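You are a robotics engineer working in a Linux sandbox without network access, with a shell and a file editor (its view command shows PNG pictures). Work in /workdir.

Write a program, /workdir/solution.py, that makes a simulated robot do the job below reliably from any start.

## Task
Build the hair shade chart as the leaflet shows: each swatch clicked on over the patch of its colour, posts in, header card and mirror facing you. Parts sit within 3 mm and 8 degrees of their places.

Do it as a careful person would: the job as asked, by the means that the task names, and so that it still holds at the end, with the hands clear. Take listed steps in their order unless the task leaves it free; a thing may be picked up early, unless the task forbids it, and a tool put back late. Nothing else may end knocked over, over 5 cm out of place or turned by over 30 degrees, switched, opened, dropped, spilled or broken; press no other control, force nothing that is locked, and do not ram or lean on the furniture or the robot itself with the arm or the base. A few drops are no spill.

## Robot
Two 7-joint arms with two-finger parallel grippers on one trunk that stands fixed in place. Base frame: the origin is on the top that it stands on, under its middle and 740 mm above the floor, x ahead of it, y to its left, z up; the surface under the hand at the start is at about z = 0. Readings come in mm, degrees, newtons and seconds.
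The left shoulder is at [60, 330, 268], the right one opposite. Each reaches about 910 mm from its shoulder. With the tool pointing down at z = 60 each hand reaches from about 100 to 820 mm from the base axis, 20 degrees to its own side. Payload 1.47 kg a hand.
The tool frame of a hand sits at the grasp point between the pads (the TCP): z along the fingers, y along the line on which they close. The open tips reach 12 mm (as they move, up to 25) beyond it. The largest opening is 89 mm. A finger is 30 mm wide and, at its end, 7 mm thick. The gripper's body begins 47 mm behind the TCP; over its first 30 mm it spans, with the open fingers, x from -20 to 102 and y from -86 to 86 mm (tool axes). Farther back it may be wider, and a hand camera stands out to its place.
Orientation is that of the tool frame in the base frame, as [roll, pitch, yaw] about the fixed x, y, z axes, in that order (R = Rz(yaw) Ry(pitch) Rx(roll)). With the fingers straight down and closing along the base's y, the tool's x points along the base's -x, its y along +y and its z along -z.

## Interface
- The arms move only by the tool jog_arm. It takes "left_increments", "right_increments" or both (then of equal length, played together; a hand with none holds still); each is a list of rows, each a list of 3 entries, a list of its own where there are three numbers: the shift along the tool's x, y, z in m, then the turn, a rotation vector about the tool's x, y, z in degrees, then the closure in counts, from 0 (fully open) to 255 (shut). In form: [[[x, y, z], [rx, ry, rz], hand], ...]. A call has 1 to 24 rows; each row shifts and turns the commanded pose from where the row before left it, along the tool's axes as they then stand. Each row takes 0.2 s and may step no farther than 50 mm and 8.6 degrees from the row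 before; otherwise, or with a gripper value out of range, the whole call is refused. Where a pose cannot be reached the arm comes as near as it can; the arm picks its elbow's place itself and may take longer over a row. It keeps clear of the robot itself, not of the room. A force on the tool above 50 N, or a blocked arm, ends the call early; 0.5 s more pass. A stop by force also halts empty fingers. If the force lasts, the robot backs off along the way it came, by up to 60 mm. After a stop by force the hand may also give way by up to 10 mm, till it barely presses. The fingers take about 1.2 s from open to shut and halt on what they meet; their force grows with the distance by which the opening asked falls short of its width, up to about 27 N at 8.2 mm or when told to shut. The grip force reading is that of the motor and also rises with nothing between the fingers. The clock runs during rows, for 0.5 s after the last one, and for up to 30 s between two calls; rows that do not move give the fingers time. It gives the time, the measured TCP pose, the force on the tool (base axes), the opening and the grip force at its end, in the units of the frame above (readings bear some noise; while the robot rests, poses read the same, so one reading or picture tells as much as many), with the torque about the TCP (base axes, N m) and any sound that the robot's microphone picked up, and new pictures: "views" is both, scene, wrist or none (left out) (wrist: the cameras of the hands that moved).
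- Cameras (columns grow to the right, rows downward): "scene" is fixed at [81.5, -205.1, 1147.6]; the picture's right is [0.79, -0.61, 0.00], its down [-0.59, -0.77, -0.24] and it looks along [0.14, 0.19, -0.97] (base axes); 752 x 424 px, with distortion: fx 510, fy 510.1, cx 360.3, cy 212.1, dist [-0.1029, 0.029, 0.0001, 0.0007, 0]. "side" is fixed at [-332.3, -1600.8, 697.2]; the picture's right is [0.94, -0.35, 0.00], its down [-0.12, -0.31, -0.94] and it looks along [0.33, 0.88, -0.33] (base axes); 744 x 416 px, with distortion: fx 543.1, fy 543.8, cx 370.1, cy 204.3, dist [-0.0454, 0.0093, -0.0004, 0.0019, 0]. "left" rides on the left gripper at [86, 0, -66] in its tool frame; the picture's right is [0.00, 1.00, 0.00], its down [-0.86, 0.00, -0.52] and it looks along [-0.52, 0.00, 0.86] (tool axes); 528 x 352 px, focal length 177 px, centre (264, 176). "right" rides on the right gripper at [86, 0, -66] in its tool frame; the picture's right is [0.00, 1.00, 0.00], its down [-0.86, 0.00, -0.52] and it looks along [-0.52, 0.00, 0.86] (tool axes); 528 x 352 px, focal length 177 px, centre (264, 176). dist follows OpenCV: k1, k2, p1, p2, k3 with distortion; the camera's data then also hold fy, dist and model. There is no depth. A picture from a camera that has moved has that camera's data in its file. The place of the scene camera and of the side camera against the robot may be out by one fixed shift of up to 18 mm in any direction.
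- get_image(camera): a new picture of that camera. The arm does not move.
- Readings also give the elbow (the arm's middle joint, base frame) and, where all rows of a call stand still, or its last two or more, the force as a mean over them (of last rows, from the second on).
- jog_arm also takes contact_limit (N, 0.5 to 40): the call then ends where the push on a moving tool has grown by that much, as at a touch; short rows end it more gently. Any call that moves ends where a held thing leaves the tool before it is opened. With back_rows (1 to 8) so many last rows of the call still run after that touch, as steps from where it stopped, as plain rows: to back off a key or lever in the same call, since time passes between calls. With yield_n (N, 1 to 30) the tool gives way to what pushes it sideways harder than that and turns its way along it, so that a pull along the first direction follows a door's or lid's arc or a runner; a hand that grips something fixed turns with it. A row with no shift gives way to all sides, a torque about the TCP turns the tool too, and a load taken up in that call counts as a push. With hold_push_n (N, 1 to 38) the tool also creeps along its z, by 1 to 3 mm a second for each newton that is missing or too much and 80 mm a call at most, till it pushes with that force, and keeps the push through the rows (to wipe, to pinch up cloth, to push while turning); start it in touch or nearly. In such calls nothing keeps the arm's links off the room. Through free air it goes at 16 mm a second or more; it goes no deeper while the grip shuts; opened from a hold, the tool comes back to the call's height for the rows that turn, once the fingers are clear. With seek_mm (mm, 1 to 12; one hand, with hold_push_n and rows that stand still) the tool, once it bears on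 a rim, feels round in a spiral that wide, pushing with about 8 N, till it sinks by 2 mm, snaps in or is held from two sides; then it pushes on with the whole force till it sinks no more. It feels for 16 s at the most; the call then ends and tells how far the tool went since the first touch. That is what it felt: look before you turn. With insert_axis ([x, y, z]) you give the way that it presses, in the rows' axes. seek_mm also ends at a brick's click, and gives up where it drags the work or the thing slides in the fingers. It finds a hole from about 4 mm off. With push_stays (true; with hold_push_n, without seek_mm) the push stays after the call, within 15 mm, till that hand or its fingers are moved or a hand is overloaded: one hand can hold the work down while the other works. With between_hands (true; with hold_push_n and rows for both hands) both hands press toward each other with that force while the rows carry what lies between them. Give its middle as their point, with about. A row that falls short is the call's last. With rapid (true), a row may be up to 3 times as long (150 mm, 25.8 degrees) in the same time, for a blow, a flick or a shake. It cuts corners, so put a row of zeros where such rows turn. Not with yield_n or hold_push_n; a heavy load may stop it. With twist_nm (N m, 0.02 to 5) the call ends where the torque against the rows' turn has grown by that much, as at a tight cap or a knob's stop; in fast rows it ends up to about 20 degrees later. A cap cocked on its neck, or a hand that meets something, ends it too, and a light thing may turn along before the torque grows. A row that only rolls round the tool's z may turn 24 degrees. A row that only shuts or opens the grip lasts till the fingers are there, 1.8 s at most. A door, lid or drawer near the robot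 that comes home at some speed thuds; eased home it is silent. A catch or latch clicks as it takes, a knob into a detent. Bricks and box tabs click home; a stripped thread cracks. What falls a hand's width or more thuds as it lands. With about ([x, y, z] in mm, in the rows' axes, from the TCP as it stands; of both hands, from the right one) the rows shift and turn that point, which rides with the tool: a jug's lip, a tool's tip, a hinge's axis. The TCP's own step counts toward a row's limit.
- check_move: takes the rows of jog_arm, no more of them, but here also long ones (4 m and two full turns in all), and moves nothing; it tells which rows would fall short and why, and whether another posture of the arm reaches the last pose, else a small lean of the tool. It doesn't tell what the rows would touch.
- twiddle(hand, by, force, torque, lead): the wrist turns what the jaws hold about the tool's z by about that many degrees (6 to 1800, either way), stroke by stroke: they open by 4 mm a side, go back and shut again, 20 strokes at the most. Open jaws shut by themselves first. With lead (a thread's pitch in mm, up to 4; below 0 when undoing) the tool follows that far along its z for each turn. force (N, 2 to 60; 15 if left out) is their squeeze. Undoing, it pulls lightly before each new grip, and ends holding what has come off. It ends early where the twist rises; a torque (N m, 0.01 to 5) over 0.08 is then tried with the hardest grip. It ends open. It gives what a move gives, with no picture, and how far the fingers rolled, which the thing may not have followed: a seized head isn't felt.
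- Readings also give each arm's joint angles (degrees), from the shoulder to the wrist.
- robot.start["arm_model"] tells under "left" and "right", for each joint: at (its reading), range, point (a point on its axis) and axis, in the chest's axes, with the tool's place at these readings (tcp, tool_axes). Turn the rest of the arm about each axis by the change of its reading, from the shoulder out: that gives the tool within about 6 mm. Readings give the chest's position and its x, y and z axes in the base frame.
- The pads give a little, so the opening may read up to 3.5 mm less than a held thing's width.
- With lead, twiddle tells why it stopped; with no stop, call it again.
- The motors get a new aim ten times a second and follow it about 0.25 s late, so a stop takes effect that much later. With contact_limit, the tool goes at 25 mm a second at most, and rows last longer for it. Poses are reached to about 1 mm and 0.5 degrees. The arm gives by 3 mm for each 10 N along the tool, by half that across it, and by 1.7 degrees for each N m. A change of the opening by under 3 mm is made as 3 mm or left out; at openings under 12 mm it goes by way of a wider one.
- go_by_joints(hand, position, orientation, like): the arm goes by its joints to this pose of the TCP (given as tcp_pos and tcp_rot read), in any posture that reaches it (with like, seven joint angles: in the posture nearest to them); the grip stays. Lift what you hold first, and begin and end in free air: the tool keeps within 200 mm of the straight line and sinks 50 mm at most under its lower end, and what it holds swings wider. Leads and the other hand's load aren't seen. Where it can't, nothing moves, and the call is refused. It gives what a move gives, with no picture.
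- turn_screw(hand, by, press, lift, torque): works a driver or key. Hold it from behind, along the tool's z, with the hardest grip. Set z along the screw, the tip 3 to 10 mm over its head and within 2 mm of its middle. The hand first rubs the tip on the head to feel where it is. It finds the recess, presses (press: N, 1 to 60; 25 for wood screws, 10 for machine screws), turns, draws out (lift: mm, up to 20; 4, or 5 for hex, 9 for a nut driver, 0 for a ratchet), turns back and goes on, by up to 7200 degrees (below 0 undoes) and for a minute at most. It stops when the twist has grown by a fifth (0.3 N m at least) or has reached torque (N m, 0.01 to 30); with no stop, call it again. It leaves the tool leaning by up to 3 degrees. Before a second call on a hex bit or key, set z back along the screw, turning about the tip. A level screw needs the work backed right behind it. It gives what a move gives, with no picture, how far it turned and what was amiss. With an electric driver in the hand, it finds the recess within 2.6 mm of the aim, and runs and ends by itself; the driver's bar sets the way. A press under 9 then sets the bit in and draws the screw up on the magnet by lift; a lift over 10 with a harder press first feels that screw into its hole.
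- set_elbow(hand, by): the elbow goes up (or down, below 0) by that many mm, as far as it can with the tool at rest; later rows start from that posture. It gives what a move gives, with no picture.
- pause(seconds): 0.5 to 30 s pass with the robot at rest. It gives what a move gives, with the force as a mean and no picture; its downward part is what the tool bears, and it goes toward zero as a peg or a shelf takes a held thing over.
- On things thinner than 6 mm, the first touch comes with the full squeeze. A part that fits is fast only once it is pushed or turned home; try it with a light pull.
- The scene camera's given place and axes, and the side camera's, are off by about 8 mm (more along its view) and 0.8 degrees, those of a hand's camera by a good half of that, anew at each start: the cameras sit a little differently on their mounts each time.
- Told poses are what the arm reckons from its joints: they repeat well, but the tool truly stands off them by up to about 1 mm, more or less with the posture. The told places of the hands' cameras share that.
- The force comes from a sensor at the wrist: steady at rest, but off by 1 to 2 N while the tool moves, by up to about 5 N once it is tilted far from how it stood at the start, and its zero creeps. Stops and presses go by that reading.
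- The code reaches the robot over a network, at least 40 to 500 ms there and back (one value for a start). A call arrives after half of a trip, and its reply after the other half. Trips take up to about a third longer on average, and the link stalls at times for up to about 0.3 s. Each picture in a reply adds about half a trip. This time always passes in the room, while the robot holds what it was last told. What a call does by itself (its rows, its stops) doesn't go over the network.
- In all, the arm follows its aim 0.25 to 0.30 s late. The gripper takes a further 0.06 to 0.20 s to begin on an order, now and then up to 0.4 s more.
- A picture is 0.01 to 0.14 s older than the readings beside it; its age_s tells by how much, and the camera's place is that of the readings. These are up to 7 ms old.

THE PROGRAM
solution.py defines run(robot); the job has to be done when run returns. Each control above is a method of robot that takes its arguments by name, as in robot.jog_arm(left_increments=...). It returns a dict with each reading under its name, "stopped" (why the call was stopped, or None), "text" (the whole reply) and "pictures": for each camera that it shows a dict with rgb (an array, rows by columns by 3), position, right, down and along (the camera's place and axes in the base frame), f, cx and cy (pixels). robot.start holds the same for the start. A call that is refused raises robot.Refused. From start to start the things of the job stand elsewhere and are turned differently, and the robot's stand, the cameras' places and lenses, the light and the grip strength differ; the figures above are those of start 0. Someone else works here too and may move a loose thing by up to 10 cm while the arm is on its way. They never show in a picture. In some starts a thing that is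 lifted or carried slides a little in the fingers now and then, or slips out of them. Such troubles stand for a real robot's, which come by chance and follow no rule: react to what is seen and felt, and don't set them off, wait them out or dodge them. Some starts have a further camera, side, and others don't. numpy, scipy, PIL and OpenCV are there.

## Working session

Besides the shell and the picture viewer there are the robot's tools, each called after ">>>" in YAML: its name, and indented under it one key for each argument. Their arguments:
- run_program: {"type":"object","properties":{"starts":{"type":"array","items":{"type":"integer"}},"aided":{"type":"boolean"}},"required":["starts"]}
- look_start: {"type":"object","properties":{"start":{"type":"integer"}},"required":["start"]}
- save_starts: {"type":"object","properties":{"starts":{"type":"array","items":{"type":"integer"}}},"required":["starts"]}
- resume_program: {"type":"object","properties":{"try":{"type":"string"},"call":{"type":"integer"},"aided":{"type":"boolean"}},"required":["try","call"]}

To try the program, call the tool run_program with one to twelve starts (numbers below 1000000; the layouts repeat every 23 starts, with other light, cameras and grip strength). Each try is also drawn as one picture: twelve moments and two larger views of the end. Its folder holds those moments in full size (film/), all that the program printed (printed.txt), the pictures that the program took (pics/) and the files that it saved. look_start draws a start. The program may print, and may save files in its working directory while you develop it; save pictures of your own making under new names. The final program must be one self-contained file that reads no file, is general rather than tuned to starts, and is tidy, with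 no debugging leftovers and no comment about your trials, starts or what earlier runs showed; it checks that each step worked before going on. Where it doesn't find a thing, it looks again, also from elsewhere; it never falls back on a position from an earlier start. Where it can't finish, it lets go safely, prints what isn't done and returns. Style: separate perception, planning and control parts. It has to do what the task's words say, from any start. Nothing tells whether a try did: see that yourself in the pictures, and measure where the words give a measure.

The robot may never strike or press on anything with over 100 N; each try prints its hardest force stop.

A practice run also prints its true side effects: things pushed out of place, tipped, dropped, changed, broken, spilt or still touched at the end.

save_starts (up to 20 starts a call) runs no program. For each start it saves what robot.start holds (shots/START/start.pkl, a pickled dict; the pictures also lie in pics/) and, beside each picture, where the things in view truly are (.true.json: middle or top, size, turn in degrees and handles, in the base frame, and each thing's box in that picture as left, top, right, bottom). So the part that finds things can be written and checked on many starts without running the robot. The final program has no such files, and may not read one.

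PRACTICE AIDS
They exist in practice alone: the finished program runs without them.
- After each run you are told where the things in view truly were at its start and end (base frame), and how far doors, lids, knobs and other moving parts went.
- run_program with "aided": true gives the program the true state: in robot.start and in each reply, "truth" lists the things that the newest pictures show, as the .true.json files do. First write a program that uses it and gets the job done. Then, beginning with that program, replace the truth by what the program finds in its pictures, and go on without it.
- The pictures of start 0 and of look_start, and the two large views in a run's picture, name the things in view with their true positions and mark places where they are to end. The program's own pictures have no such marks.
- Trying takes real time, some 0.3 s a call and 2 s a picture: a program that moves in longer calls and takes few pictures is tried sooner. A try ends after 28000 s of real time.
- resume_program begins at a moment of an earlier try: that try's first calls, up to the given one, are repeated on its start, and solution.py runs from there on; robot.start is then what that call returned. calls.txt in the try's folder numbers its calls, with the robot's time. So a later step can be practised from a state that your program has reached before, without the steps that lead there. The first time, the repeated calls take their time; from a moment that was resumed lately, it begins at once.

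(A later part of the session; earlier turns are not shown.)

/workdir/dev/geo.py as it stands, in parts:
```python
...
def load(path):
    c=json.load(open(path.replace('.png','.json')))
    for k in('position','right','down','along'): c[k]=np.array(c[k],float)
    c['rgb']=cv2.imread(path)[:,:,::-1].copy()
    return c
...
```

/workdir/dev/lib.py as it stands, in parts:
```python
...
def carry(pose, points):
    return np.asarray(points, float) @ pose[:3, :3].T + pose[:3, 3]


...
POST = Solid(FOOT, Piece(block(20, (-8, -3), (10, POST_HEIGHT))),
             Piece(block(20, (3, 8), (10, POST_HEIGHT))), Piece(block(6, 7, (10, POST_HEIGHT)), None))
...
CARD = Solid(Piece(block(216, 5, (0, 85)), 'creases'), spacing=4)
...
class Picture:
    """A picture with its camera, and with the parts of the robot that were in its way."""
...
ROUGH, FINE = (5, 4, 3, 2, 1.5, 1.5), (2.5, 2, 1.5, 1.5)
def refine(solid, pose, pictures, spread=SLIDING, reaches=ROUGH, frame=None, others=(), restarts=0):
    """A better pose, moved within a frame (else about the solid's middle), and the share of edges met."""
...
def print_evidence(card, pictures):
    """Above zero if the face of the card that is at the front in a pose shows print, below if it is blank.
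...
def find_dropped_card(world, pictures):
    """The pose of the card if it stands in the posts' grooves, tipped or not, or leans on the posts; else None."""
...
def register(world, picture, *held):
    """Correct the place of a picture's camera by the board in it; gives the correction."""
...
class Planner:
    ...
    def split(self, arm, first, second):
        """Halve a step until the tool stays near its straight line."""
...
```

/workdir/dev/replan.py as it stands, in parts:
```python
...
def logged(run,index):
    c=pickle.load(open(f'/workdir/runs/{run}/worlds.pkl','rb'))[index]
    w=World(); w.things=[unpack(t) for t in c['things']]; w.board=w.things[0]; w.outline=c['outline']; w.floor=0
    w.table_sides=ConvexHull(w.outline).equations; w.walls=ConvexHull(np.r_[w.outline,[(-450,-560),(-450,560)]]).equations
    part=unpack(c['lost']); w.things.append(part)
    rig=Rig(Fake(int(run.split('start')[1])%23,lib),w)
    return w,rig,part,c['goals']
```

```bash
cd /workdir; cat src/j_job.py
```

```text
class Fitter:
    """Picks parts up and fits them to the board."""

    TOUCH = 5.0  # the force in N that counts as meeting something

    def __init__(self, rig, world, lookout):
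        self.rig, self.planner, self.world, self.lookout = rig, rig.planner, world, lookout
        self.hand = self.part = self.grip = None  # the hand at work, if any, and what it is after
        self.held = None  # the part's pose in the tool frame

    # ---- handling

    def approach(self, part, transfer):
        """Bring the fingers down to a part; tells whether things stood as the plan has them."""
        hand, grip = self.rig.hands[transfer.arm], transfer.grip
        hand.set_opening(grip.opening)
        self.rig.bring(hand.arm, *transfer.pick.postures[::2], room=100)
        if not part.fitted and not self.lookout.confirm(part, hand.picture()):
            return False
        self.hand, self.part, self.grip, self.held, self.rig.sounds = hand, part, grip, inverse(grip.tool), ''
        part.pose = part.pose @ grip.skew
        hand.move(grip.hover(part.pose))
        goal = grip.hover(part.pose, 0 if grip.width else 4)
        arrived = hand.feel(goal, contact_limit=self.TOUCH) or (part.fallen and alike(hand.pose, goal, 4, 5))
        if self.lookout.leaflet_moved():
            self.let_go()
            self.lookout.locate_leaflet()
            return False
        if not arrived:
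            raise Trouble(f'the fingers met something on their way to the {part.name}')
        return True

    def lift(self):
        hand, part = self.hand, self.part
        hand.set_opening(0)
        if abs(hand.arm.opening - self.grip.width) > self.grip.tolerance:
            raise Trouble(f'the fingers did not close on the {part.name}')
        self.world.things.remove(part)
        hand.arm.load = load_of(part.solid, self.held)
        self.bring_part(shift(z=LIFTS[part.solid]) @ hand.aim @ self.held, stride=15)

    def holds(self):
        return self.hand.arm.load is not None and self.hand.arm.opening > 0.6 * self.grip.width

    def listen(self):
        self.part.clicked = self.rig.sounds.rfind('snap') > self.rig.sounds.rfind('pop')

    def check_hold(self):
        self.part.pose = self.hand.pose @ self.held
        self.listen()
        if not self.holds():
            raise Trouble(f'the {self.part.name} slipped out')

    def bring_part(self, pose, **options):
        """Move the held part straight to a pose; tells whether it got there untouched."""
        arrived = self.hand.feel(pose @ inverse(self.held), **options)
        self.check_hold()
        return arrived

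    def set_down(self):
        """Lower the held part until it rests on something; a touch high above the table has to be felt twice."""
        pose = self.hand.aim @ self.held
        goal = shift(z=-2 - carry(pose, self.part.solid.corners)[:, 2].min()) @ pose
        self.bring_part(goal, contact_limit=3)
        if self.part.corners[:, 2].min() > 5:
            self.bring_part(goal, contact_limit=3)

    def let_go(self):
        """Open the fingers and back away from the part."""
        hand, part, grip = self.hand, self.part, self.grip
        hand.set_opening(max(grip.release, hand.arm.opening))
        if part not in self.world.things:
            self.world.things.append(part)
        hand.arm.load = self.hand = None
        hand.feel(shift(*(grip.hover(part.pose) - grip.hover(part.pose, 0))[:3, 3]) @ hand.aim)
        self.listen()

    def give_up(self, transfer):
        """After a trouble, put back what the hand holds and get it clear."""
        if self.hand:
            self.part.pose = self.hand.pose @ self.held
            with suppress(Trouble):
                self.check_hold()
                self.bring_part(shift(z=max(0, transfer.goal[2, 3] + LIFTS[self.part.solid] - self.part.pose[2, 3])) @ self.part.pose)
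                self.rig.bring(transfer.arm, *transfer.pick.postures[::-2])
            with suppress(Trouble):
                self.check_hold()
                self.set_down()
            self.let_go()

    def drag(self, goal):
        """Press on the part with the fingertips and draw it along."""
        hand, part, start = self.hand, self.part, self.part.pose
        hand.feel(shift(z=-9) @ hand.aim, stride=2, contact_limit=3)
        hand.push(5, np.tile(np.r_[(goal - start)[:3, 3] @ hand.aim[:3, :3], 0, 0, 0] / 20, (20, 1)))
        part.pose = hand.pose @ self.held
        self.let_go()
        self.lookout.search([part])
        if alike(part.pose, start, 5, 5):
            raise Trouble(f'the {part.name} did not follow the fingers')

    # ---- sighting

    def post_watcher(self):
        """Bring the free hand to where its camera sees the held part from the side; None if it cannot get there."""
        busy, part = self.hand.arm, self.part
        arm, closing = self.planner.other(busy), self.hand.pose[:3, 1]
        spots = carry(part.pose, part.solid.corners * [1, 1, 0.5])
        views = self.planner.viewpoints_on(spots, [arm], (200, 270, 340), (45, 60))

        def merit(view):
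            sight = view.camera[:3, 3] - part.pose[:3, 3]
            return abs(unit(sight) @ closing) - np.linalg.norm(sight) / 800

        self.rig.hands[arm].set_opening(OPEN)
        for view in sorted(views, key=merit, reverse=True):
            room = self.planner.room(busy, [busy.posture], [view.posture]).min()
            if room > 45 and self.rig.travel(partial(self.planner.route, arm, view.posture)):
                return self.rig.hands[arm]
        return None

    def sight(self, watcher=None):
        """Measure how the held part stands to the board; tells whether it showed well."""
        part, pictures = self.part, [hand.picture() for hand in (self.hand, watcher) if hand]
        tool = [register(self.world, picture, part) for picture in pictures][0] @ self.hand.pose
        pose, met = fit_in_hand(part.solid, tool @ inverse(self.grip.tool), tool, pictures)
        if met > 0.5:
            part.pose, self.held = pose, inverse(self.hand.pose) @ pose
        return met > 0.6

    def allow_for_slide(self, goal):
        """Go above the goal in a posture that suits the way the part has come to sit in the fingers."""
        arm, self.grip = self.hand.arm, copy(self.grip)
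        self.grip.tool, arm.load = inverse(self.held), load_of(self.part.solid, self.held)
        place = Errand(self.planner, self.part).reach(arm, self.grip, goal, self.grip.release)
        if place is None:
            raise Trouble(f'the {self.part.name} has slid too far in the fingers')
        self.rig.bring(arm, *place.postures[::-2])
        self.check_hold()

    # ---- fitting

    def insert(self, goal, attempt):
        """Sight the part above its goal and make attempts, the later ones a little to the side.

        A swatch is first sighted by its own hand's camera alone.
        """
        if self.part.solid is SWATCH and self.sight() and attempt(goal):
            return
        watcher = None
        for aside in ((0, 0), (0, 0), *circle(1.5, 4)):
            self.bring_part(shift(z=LIFTS[self.part.solid]) @ goal)
            watcher = watcher or self.post_watcher()
            self.sight(watcher)
            if not alike(self.held, inverse(self.grip.tool), 20, 8):
                self.allow_for_slide(goal)
                watcher = self.post_watcher()
                self.sight(watcher)
            if attempt(goal @ shift(*aside)):
                return
        raise Trouble(f'the {self.part.name} did not go into its place')

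    def click_on(self, goal):
        """Lower a swatch onto its peg, feeling for it if need be, and press it home; tells whether it went on."""
        def height():
            self.check_hold()
            return self.part.pose[2, 3] - goal[2, 3]

        self.bring_part(shift(z=PEG_HEIGHT + 2) @ goal, contact_limit=self.TOUCH)
        self.bring_part(shift(z=-1) @ goal, stride=2, contact_limit=self.TOUCH)
        if height() > PEG_HEIGHT / 2:
            self.hand.press(24, seek_mm=4)
        if height() < PEG_HEIGHT / 2 and not self.part.clicked:
            self.hand.press(24)
        return height() < 1.5 or self.part.clicked

    def press_home(self):
        """Press with the shut fingers on a swatch that sits on its peg but was not heard to click."""
        pressed = abs(self.hand.press(30)) > 22
        self.let_go()
        self.part.clicked = pressed

    def plug_in(self, goal):
        """Lower the foot of a post or of the mirror into its socket; tells whether it went in."""
        self.bring_part(shift(z=BOARD_TOP - SOCKET_FLOOR + 6) @ goal, contact_limit=self.TOUCH)
        self.bring_part(shift(z=-2) @ goal, stride=3, contact_limit=8)
        return self.part.pose[2, 3] < goal[2, 3] + 4

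    def lead_in(self, mouth, watcher):
        """Lead the card into the tops of the grooves, one corner after the other; tells whether it went freely."""
        def tipped(along, height, angle):
            return mouth @ shift(along - 108, 0, height) @ turn(y=-angle) @ shift(108)

        for height in (10, 5):
            self.bring_part(tipped(2.5, height, 4), stride=10)
            self.sight(watcher)
        unloaded = self.hand.reading('wrist_torque')
        for step in ((2.5, -4, 4), (2.5, -9, 4), (-3, -9, 4), (-3, -9, 1.2), (-3, -9, 0), (0, -12, 0), (0, -18, 0)):
            self.bring_part(tipped(*step), stride=4, contact_limit=3)
            if np.linalg.norm(self.hand.reading('wrist_torque') - unloaded) > 0.17:
                self.bring_part(shift(z=mouth[2, 3] + 20 - self.part.pose[2, 3]) @ self.part.pose, stride=10)
                return False
        return True

    def slide_in(self, goal):
        """Bring the card down between the posts."""
        watcher = self.post_watcher()
        if not watcher:
            raise Trouble('no camera can be brought to face the header card')
        if not any(self.lead_in(goal @ shift(z=POST_HEIGHT - GROOVE_FLOOR), watcher) for _ in range(4)):
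            raise Trouble('the header card did not go into the grooves')
        self.bring_part(shift(z=3) @ goal, stride=4, contact_limit=8)
        self.bring_part(shift(z=-1) @ goal, stride=2, contact_limit=2)

    def deliver(self, transfer, final):
        """Carry the held part to the goal of a transfer, leave it there and see how it stands."""
        part, upright = self.part, not self.part.fallen
        self.lift()
        self.rig.bring(transfer.arm, *transfer.place.postures[::-2])
        self.check_hold()
        if not final:
            self.set_down()
        elif part.solid is CARD:
            self.slide_in(transfer.goal)
        else:
            self.insert(transfer.goal, self.click_on if part.solid is SWATCH else self.plug_in)
        part.pose = transfer.goal
        self.let_go()
        if final and part.solid is not CARD:
            picture = self.rig.hands[transfer.arm].picture()
            register(self.world, picture)
            if not sits(self.world, part, [picture]):
                raise Trouble(f'the {part.name} does not sit in its place')
        elif not final and not upright:
            self.lookout.search([part])

    def carry_out(self, part, transfer, goals):
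        if not self.approach(part, transfer):
            return
        if part.fitted:
            self.press_home()
        elif transfer.grip.width:
            self.deliver(transfer, any(transfer.goal is goal for goal in goals))
        else:
            self.drag(transfer.goal)

    def fit(self, part, goals):
        """Bring a part to one of its goal poses, trying again after each trouble."""
        failed = []
        self.lookout.search([part] if part not in self.world.things else [])
        for _ in range(16):
            if part not in self.world.things:
                raise Trouble(f'the {part.name} is lost')
            for goal in goals:
                if alike(part.pose, goal, *((8, 15) if part.clicked else (3, 6))):
                    part.pose, part.fitted = goal, True
            if part.fitted and (part.clicked or part.solid is not SWATCH):
                return
            transfer = Errand(self.planner, part, failed).plan(goals)
            if transfer is None:
                raise Trouble(f'no hand can bring the {part.name} to its place')
            try:
                self.carry_out(part, transfer, goals)
            except Trouble:
                failed.append((transfer.arm, transfer.grip))
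                self.give_up(transfer)
                self.lookout.search([part])
        raise Trouble(f'the {part.name} could not be fitted')


# =============================================================================
# The job
# =============================================================================


def list_steps(world, pictures):
    """Each part with the poses in which it may end, in the leaflet's order."""
    board = world.board.pose
    swatches, posts, cards, mirrors = ([thing for thing in world.things if thing.solid is solid]
                                       for solid in (SWATCH, POST, CARD, MIRROR))
    patches = np.array([colour_at(carry(board, PATCH_SPOTS + [*patch, 0]), pictures) for patch in PATCHES])
    pegs = pair_colours(np.array([swatch.colour for swatch in swatches]), patches)
    steps = []
    for peg, swatch in sorted(zip(pegs, swatches), key=lambda pair: pair[0]):
        swatch.name = f'swatch for patch {peg + 1}'
        steps.append((swatch, [board @ shift(*PEGS[peg], BOARD_TOP)]))
    posts.sort(key=lambda post: carry(inverse(board), post.pose[:3, 3])[0])
    steps += [(post, [board @ shift(*socket, SOCKET_FLOOR) @ turn(z=yaw) for yaw in (0, 180)])
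              for post, socket in zip(posts, POST_SOCKETS)]
    steps += [(card, [board @ CARD_SEAT]) for card in cards]
    return steps + [(mirror, [board @ shift(*MIRROR_SOCKET, SOCKET_FLOOR)]) for mirror in mirrors]


def build(fitter, steps):
    """Fit the parts that are not yet in their places, going on past those that fail; look them over, and mend once."""
    parts = [part for part, _ in steps]
    for _ in range(2):
        for part, goals in steps:
            posts_in = sum(other.fitted for other in parts if other.solid is POST) == len(POST_SOCKETS)
            if not part.fitted and (posts_in or part.solid is not CARD):
                try:
                    fitter.fit(part, goals)
                except Trouble as trouble:
                    print(f'Trouble: {trouble}.')
        if any(part.fitted for part in parts):
            fitter.lookout.inspect([part for part in parts if part.fitted])
        if all(part.fitted for part in parts):
            return


def run(robot):
    world = World()
    rig = Rig(robot, world)
    lookout = Lookout(rig, world)
    fitter = Fitter(rig, world, lookout)
    try:
        steps = list_steps(world, lookout.survey())
        for stage in ((SWATCH,), (SWATCH, POST), (SWATCH, POST, CARD, MIRROR)):
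            build(fitter, [(part, goals) for part, goals in steps if part.solid in stage])
    except Trouble as trouble:
        print(f'Not done: {trouble}.')
        return
    left = [part.name for part, _ in steps if not part.fitted]
    left += [f'a {KINDS[solid][0]} that was not found' for solid, count in PART_COUNTS.items()
             for _ in range(count - sum(part.solid is solid for part, _ in steps))]
    print(f'Not fitted: {", ".join(left)}.' if left else 'The chart is built.')
```

```bash
cd /workdir; cat dev/tail_log.py; cat dev/t_dropcard.py | head -60; cat dev/replan.py; cat dev/tlib.py
```

```text
# ---------------------------------------------------------------- development log (not part of the final program)
import pickle, re, time, traceback
np.set_printoptions(suppress=True, precision=1, linewidth=220)
_LOG = open('log.txt', 'w'); _PICS = []; _N = [0]
def _note(*a): print(*a, file=_LOG, flush=True)
def _p(T): return f'{T[:3, 3]} h{heading(T):.1f} t{np.degrees(np.arccos(min(1, abs(T[2, 2])))):.1f}'
def _wrap(owner, name, after=None, before=None):
    f = getattr(owner, name) if not isinstance(owner, dict) else owner[name]
    def g(*a, **k):
        if before: before(*a, **k)
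        r = f(*a, **k)
        if after: after(r, *a, **k)
        return r
    if isinstance(owner, dict): owner[name] = g
    else: setattr(owner, name, g)
def _call(r, rig, name, **k):
    _N[0] += 1
    s = k.get('hand') or ('left' if 'left_increments' in k else 'right')
    extra = {a: v for a, v in r.items() if not re.match('truth|left joints|right joints|left_|right_|chest|clock|pictures|text|stopped|head', a)}
    opt = {a: v for a, v in k.items() if a in ('contact_limit', 'hold_push_n', 'seek_mm')}
    _note(f"  #{_N[0]} {r['clock']:.0f}s {name[:2]} {s[0]}", np.array(r[s + '_tcp_pos']), 'F', np.array(r[s + '_force']), 'T', np.array(r[s + '_wrist_torque']).round(2).tolist(), 'w', r[s + '_gripper_width'], opt or '',
          (np.array(r[s + '_joint angles']) - k['like']).round() if 'like' in k and np.abs(np.array(r[s + '_joint angles']) - k['like']).max() > 8 else '', re.sub(r'stopped in (row \d+) \(\w+ hand\)', r'\1', r['stopped'] or '')[:70], str(extra).replace('tool went since the first touch', '')[:150] if extra else '')
_wrap(Rig, 'call', _call)
_rc = Rig.call
def _rc2(rig, name, **k):
    try: return _rc(rig, name, **k)
    except rig.robot.Refused as e:
        arm = [a for a in rig.hands if a.side == k.get('hand')]
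        _note('REFUSED', e, np.array(k.get('position')), *[(a.posture, np.array(k['like']), rig.planner.clearance(a, np.linspace(a.posture, k['like'], 7), a.opening)) for a in arm]); raise
Rig.call = _rc2
def _pic(r, hand):
    _N[0] += 1; _note(f'  #{_N[0]} picture {len(_PICS) - 1} {hand.side}', r.eye)
_wrap(Hand, 'picture', _pic)
_wrap(Rig, 'overview', lambda r, rig: (_N.__setitem__(0, _N[0] + 1), _note(f'  #{_N[0]} picture {len(_PICS) - 1} scene')))
_wrap(Picture, '__init__', None, lambda self, *a: _PICS.append(a))
_wrap(Trouble, '__init__', None, lambda self, *a: _note('TROUBLE', *a))
_G = globals()
_wrap(_G, 'sameness', lambda r, *a: _note('   sameness', round(r, 2)))
_wrap(_G, 'find_large', lambda r, *a: _note('LARGE', r is not None and _p(r)))
_wrap(_G, 'calibrate', lambda r, *a: _note('calib', untwist(r[0]).round(2).tolist(), _p(r[1]), round(r[2], 2)))
_wrap(_G, 'register', lambda r, w, *a: _note('   board offset', untwist(inverse(w.board.pose) @ r @ w.board.pose)))
_wrap(_G, 'fit_in_hand', lambda r, solid, pose, tool, pics: (_DEPTH.__setitem__(0, 0), _note('   in hand', len(pics), untwist(inverse(tool @ shift(z=15)) @ r[0] @ inverse(pose) @ tool @ shift(z=15)), round(r[1], 2), _true(solid, r[0]))), lambda *a: _DEPTH.__setitem__(0, 1))
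_TRUTH = []
def _true(solid, pose):
    c = carry(pose, {SWATCH: (0, -24.5, 9), POST: (0, 0, 52), MIRROR: (0, 5.5, 47), CARD: (0, 0, 42.5)}[solid])
    key = {SWATCH: 'swatch', POST: 'post', MIRROR: 'mirror', CARD: 'card'}[solid]
    near = sorted([t for t in _TRUTH if key in t['name']], key=lambda t: np.linalg.norm(c - t['centre']))[:1]
    return ''.join(f"TRUE-EST {np.array(t['centre']) - c} {(t['yaw'] - heading(pose) + 90) % 180 - 90:.1f}" for t in near)
_wrap(_G, 'find_parts', lambda r, *a: _note('parts', [(t.name, _p(t.pose)) for t in r]))
_wrap(_G, 'find_clutter', lambda r, *a: _note('clutter', [(t.solid.low[:2], t.solid.high[:2]) for t in r]))
_DEPTH = [0]
def _ref(r, solid, pose, pictures, *a, **k):
    if len(pictures) <= 3 and solid is not BOARD and not _DEPTH[0]: _note('     fit', untwist(inverse(pose) @ r[0]), round(r[1], 2))
_wrap(_G, 'refine', _ref)
_wrap(_G, 'find_parts', lambda *a: _DEPTH.__setitem__(0, 0), lambda *a: _DEPTH.__setitem__(0, 1))
_wrap(_G, 'find_stray', lambda r, w, pics, part, around: (_DEPTH.__setitem__(0, 0), _note('STRAY', part.name, _p(r[0]), r[0][2, :3].round(2).tolist(), round(r[1], 2), _true(part.solid, r[0]))), lambda *a: _DEPTH.__setitem__(0, 1))
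for _n in ('find_racked_card', 'find_dropped_card'): _wrap(_G, _n, lambda r, *a: (_DEPTH.__setitem__(0, 0), _note('CARD', r is not None and _p(r))), lambda *a: _DEPTH.__setitem__(0, 1))
_WORLDS = []
def _plan(r, e, goals):
    if r is None or e.part.fallen:
        names = {SWATCH: 'SWATCH', POST: 'POST', MIRROR: 'MIRROR', CARD: 'CARD', BOARD: 'BOARD', RACK: 'RACK', LEAFLET: 'LEAFLET'}
        pack = lambda t: (t.name, names.get(t.solid) or t.solid.corners, t.pose, t.colour, t.fitted)
        _WORLDS.append(dict(lost=pack(e.part), things=[pack(t) for t in e.world.besides(e.part)], outline=e.world.outline, goals=goals, planned=r is not None))
        pickle.dump(_WORLDS, open('worlds.pkl', 'wb'))
    _note('PLAN', e.part.name, _p(e.part.pose), *(['NONE'] if r is None else [r.arm.side, 'grip', r.grip.width, 'lean', *[int(np.degrees(np.arccos(-(p @ r.grip.tool)[2, 2].clip(-1, 1)))) for p in (e.part.pose, r.goal)], 'DRAG' if not r.grip.width else 'SKEW' if np.trace(r.grip.skew) < 3.999 else '' if r.grip in GRIPS[e.part.solid] else 'TAIL', f'cost {r.cost:.1f} = g{r.grip.cost:.1f} p{r.pick.cost:.1f} q{r.place.cost:.1f} ->', _p(r.goal)]))
_wrap(Errand, 'plan', _plan)
_wrap(Lookout, 'search', None, lambda self, lost: _note('SEARCH', [t.name for t in lost]))
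_wrap(_G, 'sits', lambda r, w, part, pics: _note('SITS' if len(pics) == 1 else 'INSPECT', part.name, r))
_run = run
def run(robot):
    gi = robot.get_image
    def get_image(**k):
        r = gi(**k); t = r.get('truth') or []
        _TRUTH[:] = t['things'] if isinstance(t, dict) else t
        return r
    robot.get_image = get_image
    t = time.process_time()
    try:
        _run(robot)
    except Exception:
        _note(traceback.format_exc()); print(traceback.format_exc()[-300:])
    finally:
        _note('cpu', time.process_time() - t)
        pickle.dump(_PICS, open('pictures.pkl', 'wb'))
from drops import *
import lib
for c in drops():
    w=c['world']; P=[Picture(*a) for a in c['args']]; seat=w.board.pose@CARD_SEAT; m=carry(seat,CARD.middle)
    front=[p for p in P if unit(p.eye-m)@-seat[:3,1]>0.25 and p.shows(p.project(carry(seat,CARD.corners))).mean()>.7][:3]
    for p in front: register(w,p)
    t=time.time(); pose=find_dropped_card(w,front)
    print(c['id'],len(front),None if pose is None else (carry(pose,CARD.middle).round(),untwist(inverse(seat)@pose).round(1),refine(CARD,pose,front,reaches=FINE)[1].round(2),print_evidence(pose,front).round(2)),round(time.time()-t,1))
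from cases import *
from fake import Fake
def logged(run,index):
    c=pickle.load(open(f'/workdir/runs/{run}/worlds.pkl','rb'))[index]
    w=World(); w.things=[unpack(t) for t in c['things']]; w.board=w.things[0]; w.outline=c['outline']; w.floor=0
    w.table_sides=ConvexHull(w.outline).equations; w.walls=ConvexHull(np.r_[w.outline,[(-450,-560),(-450,560)]]).equations
    part=unpack(c['lost']); w.things.append(part)
    rig=Rig(Fake(int(run.split('start')[1])%23,lib),w)
    return w,rig,part,c['goals']
import sys,pickle,json,glob,time,re; sys.path.insert(0,'/workdir/dev')
from lib import *
from sheet import sheet
np.set_printoptions(suppress=True,precision=2,linewidth=200)
def truth(s):
    th={}
    for f in glob.glob(f'/workdir/shots/{s%23}/pics/*.true.json'):
        for t in json.load(open(f))['things']: th[t['name']+str(t['centre'])]=t
    if s%23==12: th['x']=dict(name='silver hair swatch',centre=[32,434,9],yaw=-20)
    out=[]
    for t in th.values():
        n=t['name']; T=flat(*t['centre'][:2],t['yaw'])
        if 'swatch' in n: out.append((n.split()[0],T@shift(y=24.5)))
        elif 'post' in n: out.append(('post',T))
        elif 'mirror' in n: out.append(('mirror',T@shift(y=-5.5)))
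        elif 'card' in n: out.append(('card',T@shift(z=4)))
        elif 'leaflet' in n: out.append(('leaflet',T@shift(y=-96)))
        else: out.append(('carton',T))
    return out
def pics(run): return [Picture(*a) for a in pickle.load(open(f'/workdir/runs/{run}/pictures.pkl','rb'))]
def err(T,U,sym=360):
    d=inverse(U)@T; return np.r_[d[:3,3],(heading(d)+sym/2)%sym-sym/2].round(1)
def draw(p,things,S=2,gamma=.7):
    im=cv2.resize(((p.rgb[:,:,::-1]/255.)**gamma*255).astype(np.uint8),None,fx=S,fy=S,interpolation=cv2.INTER_CUBIC)
    for solid,pose in things:
        P,_=solid.seen_edges(carry(inverse(pose),p.eye)); uv=p.project(carry(pose,P)); uv=uv[p.shows(uv)]
        for u,v in (uv+.5)*S: im[int(v),int(u)]=(0,255,255)
    return im
```

```bash
cd /workdir; ls runs | sed 's/_start.*//' | uniq -c | tr '\n' ' '; echo; for d in runs/*; do [ -f $d/log.txt ] || continue; if grep -q "DEV DROP" $d/log.txt; then continue; fi; s=$(grep "TROUBLE the .* slipped out\|held thing left" $d/log.txt | sed 's/.*TROUBLE the //; s/ slipped out//; s/ for patch.*//; s/.*held thing left.*/left/' | uniq | tr '\n' ','); [ -n "$s" ] && echo "$(basename $d) $s"; done | tail -80
```

```text
      1 003       1 004       1 005       1 006       1 007       1 008       1 009       1 010       4 011       1 012       1 013       1 014       4 015       1 016       4 017       1 018       6 019       1 020       1 021      12 022       8 023       6 024      12 025       1 026       1 027       6 028      12 029      12 030       1 031       6 032      12 033       6 034       4 035      12 036       1 037       1 038      12 039      12 040       1 041      12 042       8 043 
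017_start1 swatch,
017_start17 swatch,
017_start3 swatch,
017_start4 swatch,left,swatch,
019_start10 swatch,
019_start13 swatch,left,swatch,post,
019_start5 swatch,
019_start6 swatch,
019_start9 swatch,
022_start12 swatch,
022_start16 left,swatch,
022_start18 left,swatch,
022_start19 swatch,
022_start20 swatch,
022_start21 swatch,
023_start18 left,swatch,
023_start22 left,swatch,left,swatch,
025_start104 swatch,
025_start105 post,
025_start108 left,swatch,left,swatch,left,post,
025_start111 swatch,left,swatch,left,post,
028_start106 swatch,
028_start108 left,swatch,left,swatch,
028_start11 swatch,
028_start17 left,swatch,
028_start20 swatch,
029_start11 swatch,left,swatch,
029_start112 left,swatch,
029_start115 swatch,left,swatch,
029_start116 swatch,left,swatch,left,header card,
029_start117 swatch,left,swatch,
029_start119 left,swatch,
029_start17 swatch,
029_start20 swatch,
029_start9 left,swatch,left,swatch,left,swatch,left,swatch,left,swatch,left,swatch,left,swatch,left,swatch,left,swatch,left,swatch,left,swatch,
030_start125 left,swatch,
032_start120 left,swatch,
032_start128 post,
032_start132 left,post,left,header card,
032_start134 swatch,
034_start110 mirror,
036_start137 left,swatch,
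036_start139 swatch,left,post,
036_start140 left,swatch,left,swatch,
036_start141 swatch,left,swatch,left,header card,
036_start143 left,swatch,
036_start144 swatch,
036_start145 swatch,
039_start140 swatch,left,swatch,
039_start143 left,post,
039_start148 left,swatch,
039_start149 swatch,
039_start150 left,swatch,left,post,
039_start151 left,swatch,left,swatch,
039_start153 swatch,
039_start156 left,swatch,
040_start157 swatch,left,post,
040_start158 swatch,
040_start160 left,swatch,left,swatch,
040_start162 left,swatch,
040_start164 swatch,
040_start166 left,swatch,left,header card,
040_start167 post,
```

```bash
cd /workdir; for d in 029_start116 032_start132 036_start141 040_start166; do echo "== $d"; n=$(grep -n "PLAN header card" runs/$d/log.txt | head -1 | cut -d: -f1); sed -n "$n,+32p" runs/$d/log.txt | grep -v "board offset\|  fit \|picture\|sameness" | cut -c1-190; grep "CARD\|TROUBLE" runs/$d/log.txt | tail -5; cat runs/$d/printed.txt | tail -3; done
```

```text
== 029_start116
PLAN header card [470.3 310.3   4. ] h-89.9 t5.7 left grip 5 lean 5 0  cost 1.0 = g0.0 p0.0 q0.0 -> [437.   -9.2  41.5] h-89.9 t0.0
  #253 585s jo l [ 310.1 -121.4  233.4] F [ 0.1 -0.3  0.3] T [0.03, 0.04, 0.05] w 32.5    
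  #254 587s go l [ 249.1 -121.5  293.5] F [-0.2 -0.5  0. ] T [0.08, -0.02, 0.06] w 32.5    
  #255 589s go l [146.7  92.5 629.7] F [-0.1 -0.2 -0.4] T [0.01, -0.02, 0.03] w 32.5    
  #256 593s go r [ 447.6 -261.1  395.7] F [0.  0.5 0.5] T [-0.1, 0.02, 0.0] w 24.1    
  #257 595s go l [396.6  88.9 410.1] F [-0.4 -0.1 -0.1] T [0.0, -0.07, 0.04] w 32.5    
  #258 597s go l [455.6 310.6 147. ] F [-0.2  0.  -0.5] T [0.02, -0.04, 0.02] w 32.5    
  #260 599s jo l [453.5 310.  147. ] F [-0.3  0.1 -0.4] T [0.01, -0.05, 0.02] w 32.5    
  #261 603s jo l [460.2 310.3  84.6] F [-0.3  0.1 -0.3] T [0.01, -0.06, 0.01] w 32.5 {'contact_limit': 5.0}   
  #262 605s jo l [458.1 309.9  83.7] F [-3.8 -0.8  0.4] T [0.15, 0.22, 0.05] w 5.3    
  #263 607s jo l [460.6 310.4 189.5] F [-0.3 -0.1 -0.7] T [0.03, -0.05, 0.01] w 4.8    
  #264 610s go l [436.8  -9.8 227.8] F [-0.3 -0.1 -0.6] T [0.03, -0.04, 0.02] w 0.0   stopped (left hand): the held thing left the tool; the commanded pose  {'heard': 'thud'}
TROUBLE the left arm was stopped on its way
TROUBLE the header card slipped out
TROUBLE the header card slipped out
  #265 611s jo l [436.9  -9.4 227.6] F [-0.3 -0.1 -0.5] T [0.03, -0.04, 0.02] w 16.0    
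  #266 613s jo l [436.7  -9.3 287.5] F [-0.2 -0.1 -0.5] T [0.02, -0.04, 0.01] w 16.0    
SEARCH ['header card']
  #267 615s jo l [436.7  -9.2 287.2] F [-0.3 -0.1 -0.6] T [0.01, -0.04, 0.01] w 88.8    
  #268 620s go l [466.6 190.2 237.9] F [-0.2  0.1 -0.4] T [0.04, -0.02, -0.01] w 88.8    
  #270 624s go l [526.8 417.1 238.4] F [-0.2 -0.1 -0.9] T [-0.04, 0.02, 0.02] w 88.8    
  #272 626s jo r [ 447.7 -261.5  395.4] F [-0.2  0.6  0.6] T [-0.12, -0.01, 0.0] w 88.8    
  #273 629s go l [309.4 285.9 629.9] F [ 0.  -0.1 -0.2] T [0.04, -0.02, 0.02] w 88.8    
  #274 633s go r [345.6 311.5 238.6] F [ 0.8 -0.8  0.5] T [0.08, 0.16, 0.08] w 88.8    
CARD False
  #276 636s go l [310.  374.7 629.4] F [ 0.2  0.  -0.2] T [0.03, 0.02, 0.02] w 88.8    
  #277 638s go r [376.5  96.1 275.9] F [0.8 0.4 1.8] T [0.07, 0.17, -0.07] w 88.8    
TROUBLE the header card slipped out
TROUBLE the header card slipped out
CARD False
CARD False
TROUBLE the header card is lost
Trouble: the header card is lost.
Trouble: the header card is lost.
Not fitted: header card.
== 032_start132
PLAN header card [465.1 309.    3.9] h-90.0 t0.1 left grip 5 lean 0 0  cost 1.0 = g0.0 p0.0 q0.0 -> [437.5  -9.5  41.5] h-90.0 t0.0
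  #365 833s jo l [ 310.2 -121.9  232.8] F [0.2 0.5 0.1] T [-0.06, 0.06, -0.05] w 31.6    
  #366 835s go l [ 250.4 -121.7  293.6] F [0.2 0.3 0.2] T [-0.03, 0.07, -0.02] w 31.6    
  #367 837s go l [147.   91.8 630.2] F [0.5 0.2 0.3] T [0.0, 0.09, -0.04] w 31.6    
  #368 839s go r [ 447.7 -261.6  395. ] F [-0.3 -0.1 -0.3] T [0.02, -0.05, 0.0] w 23.9    
  #369 841s go l [397.7  87.2 411.9] F [0.3 0.2 0.2] T [-0.02, 0.07, -0.01] w 31.6    
  #370 843s go l [465.9 309.7 146.4] F [0.  0.3 0.1] T [-0.05, 0.03, 0.0] w 31.6    
  #372 845s jo l [463.9 309.1 146.6] F [0.2 0.3 0.2] T [-0.05, 0.07, 0.0] w 31.6    
  #373 848s jo l [464.  309.4  85. ] F [0.1 0.1 0.4] T [-0.01, 0.05, 0.0] w 31.6 {'contact_limit': 5.0}   
  #375 850s jo l [463.8 309.4  84.6] F [0.2 0.2 0.3] T [-0.04, 0.06, 0.0] w 4.7    
  #376 852s jo l [464.4 308.9 190. ] F [0.1 0.4 0. ] T [-0.06, 0.05, 0.0] w 4.7    
  #377 854s go l [476.9 118.8 214.9] F [ -3.9 -11.    0.3] T [1.03, -0.27, -0.02] w 0.0  [-13.  -7.  -3.  11.   1.  -4. -17.] stopped (left hand): the held thing left the tool; the commanded
TROUBLE the left arm was stopped on its way
TROUBLE the header card slipped out
TROUBLE the header card slipped out
  #378 855s jo l [480.4 130.2 213.7] F [0.2 0.2 0.2] T [-0.03, 0.05, 0.0] w 16.1    
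  #379 856s jo l [480.3 129.3 274.3] F [0.1 0.3 0.4] T [-0.05, 0.06, 0.01] w 16.1    
SEARCH ['header card']
  #380 859s jo l [480.5 129.2 274.1] F [0.2 0.2 0.5] T [-0.03, 0.06, 0.01] w 88.7    
  #381 862s go l [527.  204.6 238. ] F [ 0.2 -0.1  0.5] T [-0.03, 0.04, 0.02] w 88.7    
  #383 865s go l [497.3 256.7 298.7] F [0.2 0.1 0.3] T [-0.03, 0.04, 0.01] w 88.7    
  #384 867s go l [526.  414.8 238. ] F [0.2 0.  0.3] T [0.04, 0.03, -0.03] w 88.7    
  #386 869s go l [533.4 309.5 263.3] F [ 0.2 -0.5  0.8] T [0.05, 0.02, -0.04] w 88.7    
CARD False
TROUBLE the header card is lost
CARD False
CARD False
TROUBLE the header card is lost
Trouble: the header card is lost.
Trouble: the header card is lost.
Not fitted: header card.
== 036_start141
PLAN header card [414.2 309.6   3.9] h-89.9 t0.4 left grip 5 lean 0 0  cost 0.9 = g0.0 p0.0 q0.0 -> [388.  -10.   41.5] h-90.0 t0.0
  #327 648s jo l [269.4  -4.1 254.5] F [ 0.   0.2 -0.1] T [-0.02, 0.0, -0.01] w 31.6    
  #328 650s go l [415.4 309.8 146.8] F [0.1 0.3 0.3] T [-0.04, 0.01, -0.01] w 31.6    
  #330 652s jo l [414.2 309.7 146.6] F [0.2 0.4 0.4] T [-0.05, 0.03, 0.0] w 31.6    
  #331 655s jo l [414.3 309.8  85. ] F [0.3 0.4 0.3] T [-0.05, 0.05, -0.01] w 31.6 {'contact_limit': 5.0}   
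  #333 657s jo l [414.4 309.8  85.2] F [0.2 0.3 0.2] T [-0.05, 0.02, 0.0] w 4.8    
  #334 658s jo l [414.3 309.5 156.8] F [0.5 0.  0.2] T [0.0, 0.09, 0.0] w 0.0   row 6: the held thing left the tool; the commanded pose is now the mea 
TROUBLE the header card slipped out
TROUBLE the header card slipped out
TROUBLE the header card slipped out
  #335 660s jo l [414.4 309.5 156.5] F [0.2 0.2 0.1] T [-0.03, 0.02, -0.01] w 16.0    
  #336 661s jo l [413.8 309.6 216.8] F [0.  0.2 0. ] T [-0.03, 0.01, -0.01] w 16.0    
SEARCH ['header card']
  #337 663s jo l [413.9 309.6 216.5] F [0.1 0.2 0. ] T [-0.03, 0.01, -0.01] w 88.8    
  #338 665s go l [475.7 415.6 238.6] F [ 1.4  1.1 -0.7] T [-0.18, 0.22, -0.07] w 88.8    
  #340 668s go l [476.  204.3 238.1] F [ 0.7 -0.3  0.9] T [-0.05, 0.05, 0.01] w 88.8    
  #342 669s go l [482.9 310.3 263.6] F [0.9 0.2 0. ] T [-0.03, 0.13, -0.01] w 88.8    
CARD [410.9 310.5   4.2] h-89.7 t2.7
PLAN header card [410.9 310.5   4.2] h-89.7 t2.7 left grip 5 lean 2 0  cost 0.9 = g0.0 p0.0 q0.0 -> [388.  -10.   41.5] h-90.0 t0.0
  #344 672s jo l [482.9 310.  263.5] F [0.6 0.2 0.1] T [-0.04, 0.1, -0.01] w 32.3    
  #345 674s go l [418.  310.6 146.3] F [0.3 0.1 0.2] T [-0.02, 0.05, -0.01] w 32.3    
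TROUBLE the swatch for patch 6 slipped out
TROUBLE the header card slipped out
TROUBLE the header card slipped out
TROUBLE the header card slipped out
CARD [410.9 310.5   4.2] h-89.7 t2.7
The chart is built.
== 040_start166
PLAN header card [690.2 312.5   3.8] h-135.1 t0.8 left grip 5 lean 0 0  cost 1.6 = g0.0 p0.0 q0.0 -> [442.8 107.8  41.5] h-135.0 t0.0
  #303 586s jo l [376.3 195.5 254. ] F [ 0.3  0.5 -0.7] T [-0.04, 0.05, 0.01] w 31.9    
  #304 588s go l [688.5 314.1 146.7] F [ 0.1  0.2 -0.8] T [-0.03, 0.03, 0.0] w 31.9    
  #306 590s jo l [687.7 314.9 146.6] F [ 0.3  0.3 -0.5] T [-0.03, 0.05, 0.0] w 31.9    
  #307 593s jo l [689.1 313.8  85. ] F [ 0.3  0.8 -0.5] T [-0.09, 0.05, 0.0] w 31.9 {'contact_limit': 5.0}   
  #309 595s jo l [688.8 314.2  84.7] F [-0.4  1.1 -0.6] T [0.0, 0.12, 0.1] w 5.1    
  #310 598s jo l [689.5 313.4 189.9] F [ 0.1  0.5 -0.8] T [-0.06, 0.01, 0.0] w 0.0   row 8: the held thing left the tool; the commanded pose is now the mea 
TROUBLE the header card slipped out
TROUBLE the header card slipped out
TROUBLE the header card slipped out
  #311 599s jo l [689.4 313.4 189.7] F [ 0.1  0.7 -0.8] T [-0.08, 0.0, 0.0] w 16.0    
  #312 600s jo l [688.  314.6 249.7] F [ 0.2  0.4 -1.1] T [-0.05, 0.05, 0.0] w 16.0    
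SEARCH ['header card']
  #313 602s jo l [688.6 314.1 249.8] F [ 0.4  0.5 -0.8] T [-0.06, 0.07, 0.01] w 88.7    
  #314 605s go l [689.5 245.7 262.7] F [ 0.5  0.5 -0.6] T [-0.04, 0.07, 0.04] w 88.7    
CARD [687.4 317.3   3.9] h-135.4 t2.5
PLAN header card [687.4 317.3   3.9] h-135.4 t2.5 left grip 5 lean 2 0  cost 1.6 = g0.0 p0.0 q0.0 -> [442.8 107.8  41.5] h-135.0 t0.0
  #316 608s jo l [689.4 245.9 262.9] F [ 0.3  0.6 -0.6] T [-0.05, 0.05, 0.03] w 32.5    
  #317 610s go l [691.8 313.2 146.7] F [ 0.3  0.7 -0.7] T [-0.09, 0.08, 0.01] w 32.5    
  #319 611s jo l [691.8 311.9 146.8] F [ 0.5  0.5 -0.6] T [-0.06, 0.07, 0.01] w 32.5    
  #320 614s jo l [689.5 314.7  84.8] F [ 0.2  0.4 -0.8] T [-0.03, 0.03, 0.01] w 32.5 {'contact_limit': 5.0}   
  #322 616s jo l [690.4 313.4  85. ] F [ 2.2 -1.  -0.7] T [-0.22, -0.13, 0.07] w 5.1    
  #323 619s jo l [688.9 314.5 189.3] F [ 0.3  0.5 -1.1] T [-0.05, 0.05, 0.01] w 4.8    
TROUBLE the swatch for patch 1 slipped out
TROUBLE the header card slipped out
TROUBLE the header card slipped out
TROUBLE the header card slipped out
CARD [687.4 317.3   3.9] h-135.4 t2.5
The chart is built.
```

```bash
cd /workdir; cat > dev/t_cardmet.py <<'EOF'
from replan import *
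import lib,re,sys
for run in sys.argv[1:]:
    L=open(f'/workdir/runs/{run}/log.txt').read().split('\n')
    args=pickle.load(open(f'/workdir/runs/{run}/pictures.pkl','rb'))
    W=pickle.load(open(f'/workdir/runs/{run}/worlds.pkl','rb'))
    w,rig,part,goals=logged(run,len(W)-1); w.things.remove(part)
    seen=[];n=0;k=0
    for line in L:
        m=re.match(r'\s+#\d+ picture (\d+) (left|right)',line)
        if m: seen.append(int(m[1]))
        if line.startswith('SEARCH'): n=0
        if line.startswith('CARD'):
            n+=1
            if n==2 and k<3:
                k+=1
                P=[Picture(*args[i]) for i in seen[-3:]]
                for p in P: register(w,p)
                fits=[]; real=lib.refine
                def spy(*a,**kw):
                    r=real(*a,**kw); fits.append(r); return r
                lib.refine=spy; pose=lib.find_dropped_card(w,P); lib.refine=real
                best=max(fits[:-1],key=lambda f:f[1])
                posts=[t for t in w.things if t.solid is POST]
                print(run,line[:50],'| met',round(best[1],2),'without posts',round(refine(CARD,best[0],P,(1,1,1,1,1,1),FINE,others=posts)[1],2),'print',round(print_evidence(best[0],P),2),carry(best[0],CARD.middle).round(),flush=True)
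EOF
time python3 dev/t_cardmet.py 043_start10{0,1,2,3,4,5,6,7}
```

```text
043_start100 CARD [437.4  89.9  41.5] h-90.0 t0.0 | met 0.88 without posts 0.94 print 0.05 [438. 104.  83.]
043_start101 CARD False | met 0.45 without posts 0.37 print -0.27 [402. 146.  83.]
043_start101 CARD False | met 0.44 without posts 0.36 print -0.35 [407. 139.  60.]
043_start102 CARD [437.8  52.7  62. ] h-90.0 t24.2 | met 0.9 without posts 0.94 print 0.2 [438.  35. 101.]
043_start103 CARD [438.4 213.1  65.4] h-90.8 t25.0 | met 0.87 without posts 0.88 print 0.22 [438. 195. 104.]
043_start104 CARD False | met 0.48 without posts 0.43 print -0.37 [405. 144.  61.]
043_start104 CARD False | met 0.44 without posts 0.46 print -0.31 [424. 146.  57.]
043_start105 CARD [439.2  72.9  63.1] h-90.1 t24.5 | met 0.93 without posts 0.95 print 0.28 [439.  91. 102.]
043_start106 CARD False | met 0.51 without posts 0.54 print -0.28 [455.  89.  60.]
043_start106 CARD False | met 0.53 without posts 0.56 print -0.35 [459.  89.  59.]
043_start107 CARD [469.1  91.7  11.1] h-87.5 t17.2 | met 0.63 without posts 0.65 print 0.14 [457.  88.  52.]
043_start107 CARD [467.9  92.5  13.5] h-88.4 t17.8 | met 0.62 without posts 0.65 print 0.16 [455.  90.  54.]
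043_start107 CARD [468.9  91.3  11.8] h-87.7 t16.3 | met 0.63 without posts 0.63 print 0.14 [457.  88.  53.]
real	0m24.943s
user	0m24.351s
sys	0m0.272s
```

```bash
cd /workdir; cat dev/drops.py | head -30; time python3 dev/t_dropcard.py 2>&1 | cut -c1-200
```

```text
from cases import *
import os
def drops(pattern='030_*'):
    for d in sorted(glob.glob(f'/workdir/runs/{pattern}')):
        if not os.path.exists(d+'/drop.pkl'): continue
        c=pickle.load(open(d+'/drop.pkl','rb')); A=pickle.load(open(d+'/pictures.pkl','rb'))
        w=World(); w.things=[unpack(t) for t in c['things']]; w.board=w.things[0]; w.outline=c['outline']; w.floor=0
        w.table_sides=ConvexHull(w.outline).equations; w.walls=ConvexHull(np.r_[w.outline,[(-450,-560),(-450,560)]]).equations
        yield dict(id=d.split('start')[1],world=w,lost=unpack(c['lost']),args=A[c['first']:])
if __name__=='__main__':
    ims=[]
    for c in drops():
        if c['id'] in ('120','130','122','131'): continue
        m=carry(c['world'].board.pose@CARD_SEAT,CARD.middle)
        for i in (0,3,4,5):
            p=Picture(*c['args'][i]); u,v=p.project(m[None])[0]
            im=cv2.getRectSubPix(((p.rgb[:,:,::-1]/255)**.7*255).astype(np.uint8),(200,130),(float(u),float(v))); im=cv2.resize(im,(340,221),interpolation=cv2.INTER_CUBIC)
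            cv2.putText(im,c['id'],(3,15),0,.5,(0,255,255)); ims.append(im)
    grid_image(ims,4,'/tmp/s.png')
120 3 (array([443., 108.,  84.]), array([0., 0., 0., 0., 0., 0.]), np.float64(0.57), np.float64(0.3)) 1.6
121 3 (array([438., -10., 104.]), array([-17.8,   4.8,  24.3,   4.2,  25.1,  -1.5]), np.float64(0.88), np.float64(0.39)) 1.5
122 3 (array([387.,  -6., 102.]), array([ 14.2,   1. ,  21.5,   0.9, -24.6,   0. ]), np.float64(0.89), np.float64(0.35)) 1.5
123 2 (array([438.,  81., 106.]), array([ 28. ,   5.8,  26.6,   5.7, -26.5,   1. ]), np.float64(0.9), np.float64(0.45)) 1.1
124 3 (array([387., 141.,  74.]), array([-4.7,  1.2, -9.5,  0.6,  6. , -0.4]), np.float64(0.89), np.float64(0.41)) 1.6
126 3 None 1.6
127 3 (array([374., 145.,  61.]), array([ -6. , -11.6, -23. ,   1. ,   0.3,   0.3]), np.float64(0.77), np.float64(0.26)) 1.6
128 3 (array([439.,  88., 102.]), array([-15.3,   2.2,  21.6,   0.9,  24.3,  -0.5]), np.float64(0.81), np.float64(0.25)) 1.5
129 2 None 1.0
130 3 (array([436.,  90.,  84.]), array([0., 0., 0., 0., 0., 0.]), np.float64(0.83), np.float64(0.31)) 1.6
131 3 (array([439.,  -7., 103.]), array([-21.2,   2. ,  22.6,   0.8,  25.1,   0.2]), np.float64(0.87), np.float64(0.47)) 1.6
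real	0m23.691s
user	0m23.536s
sys	0m0.566s
```

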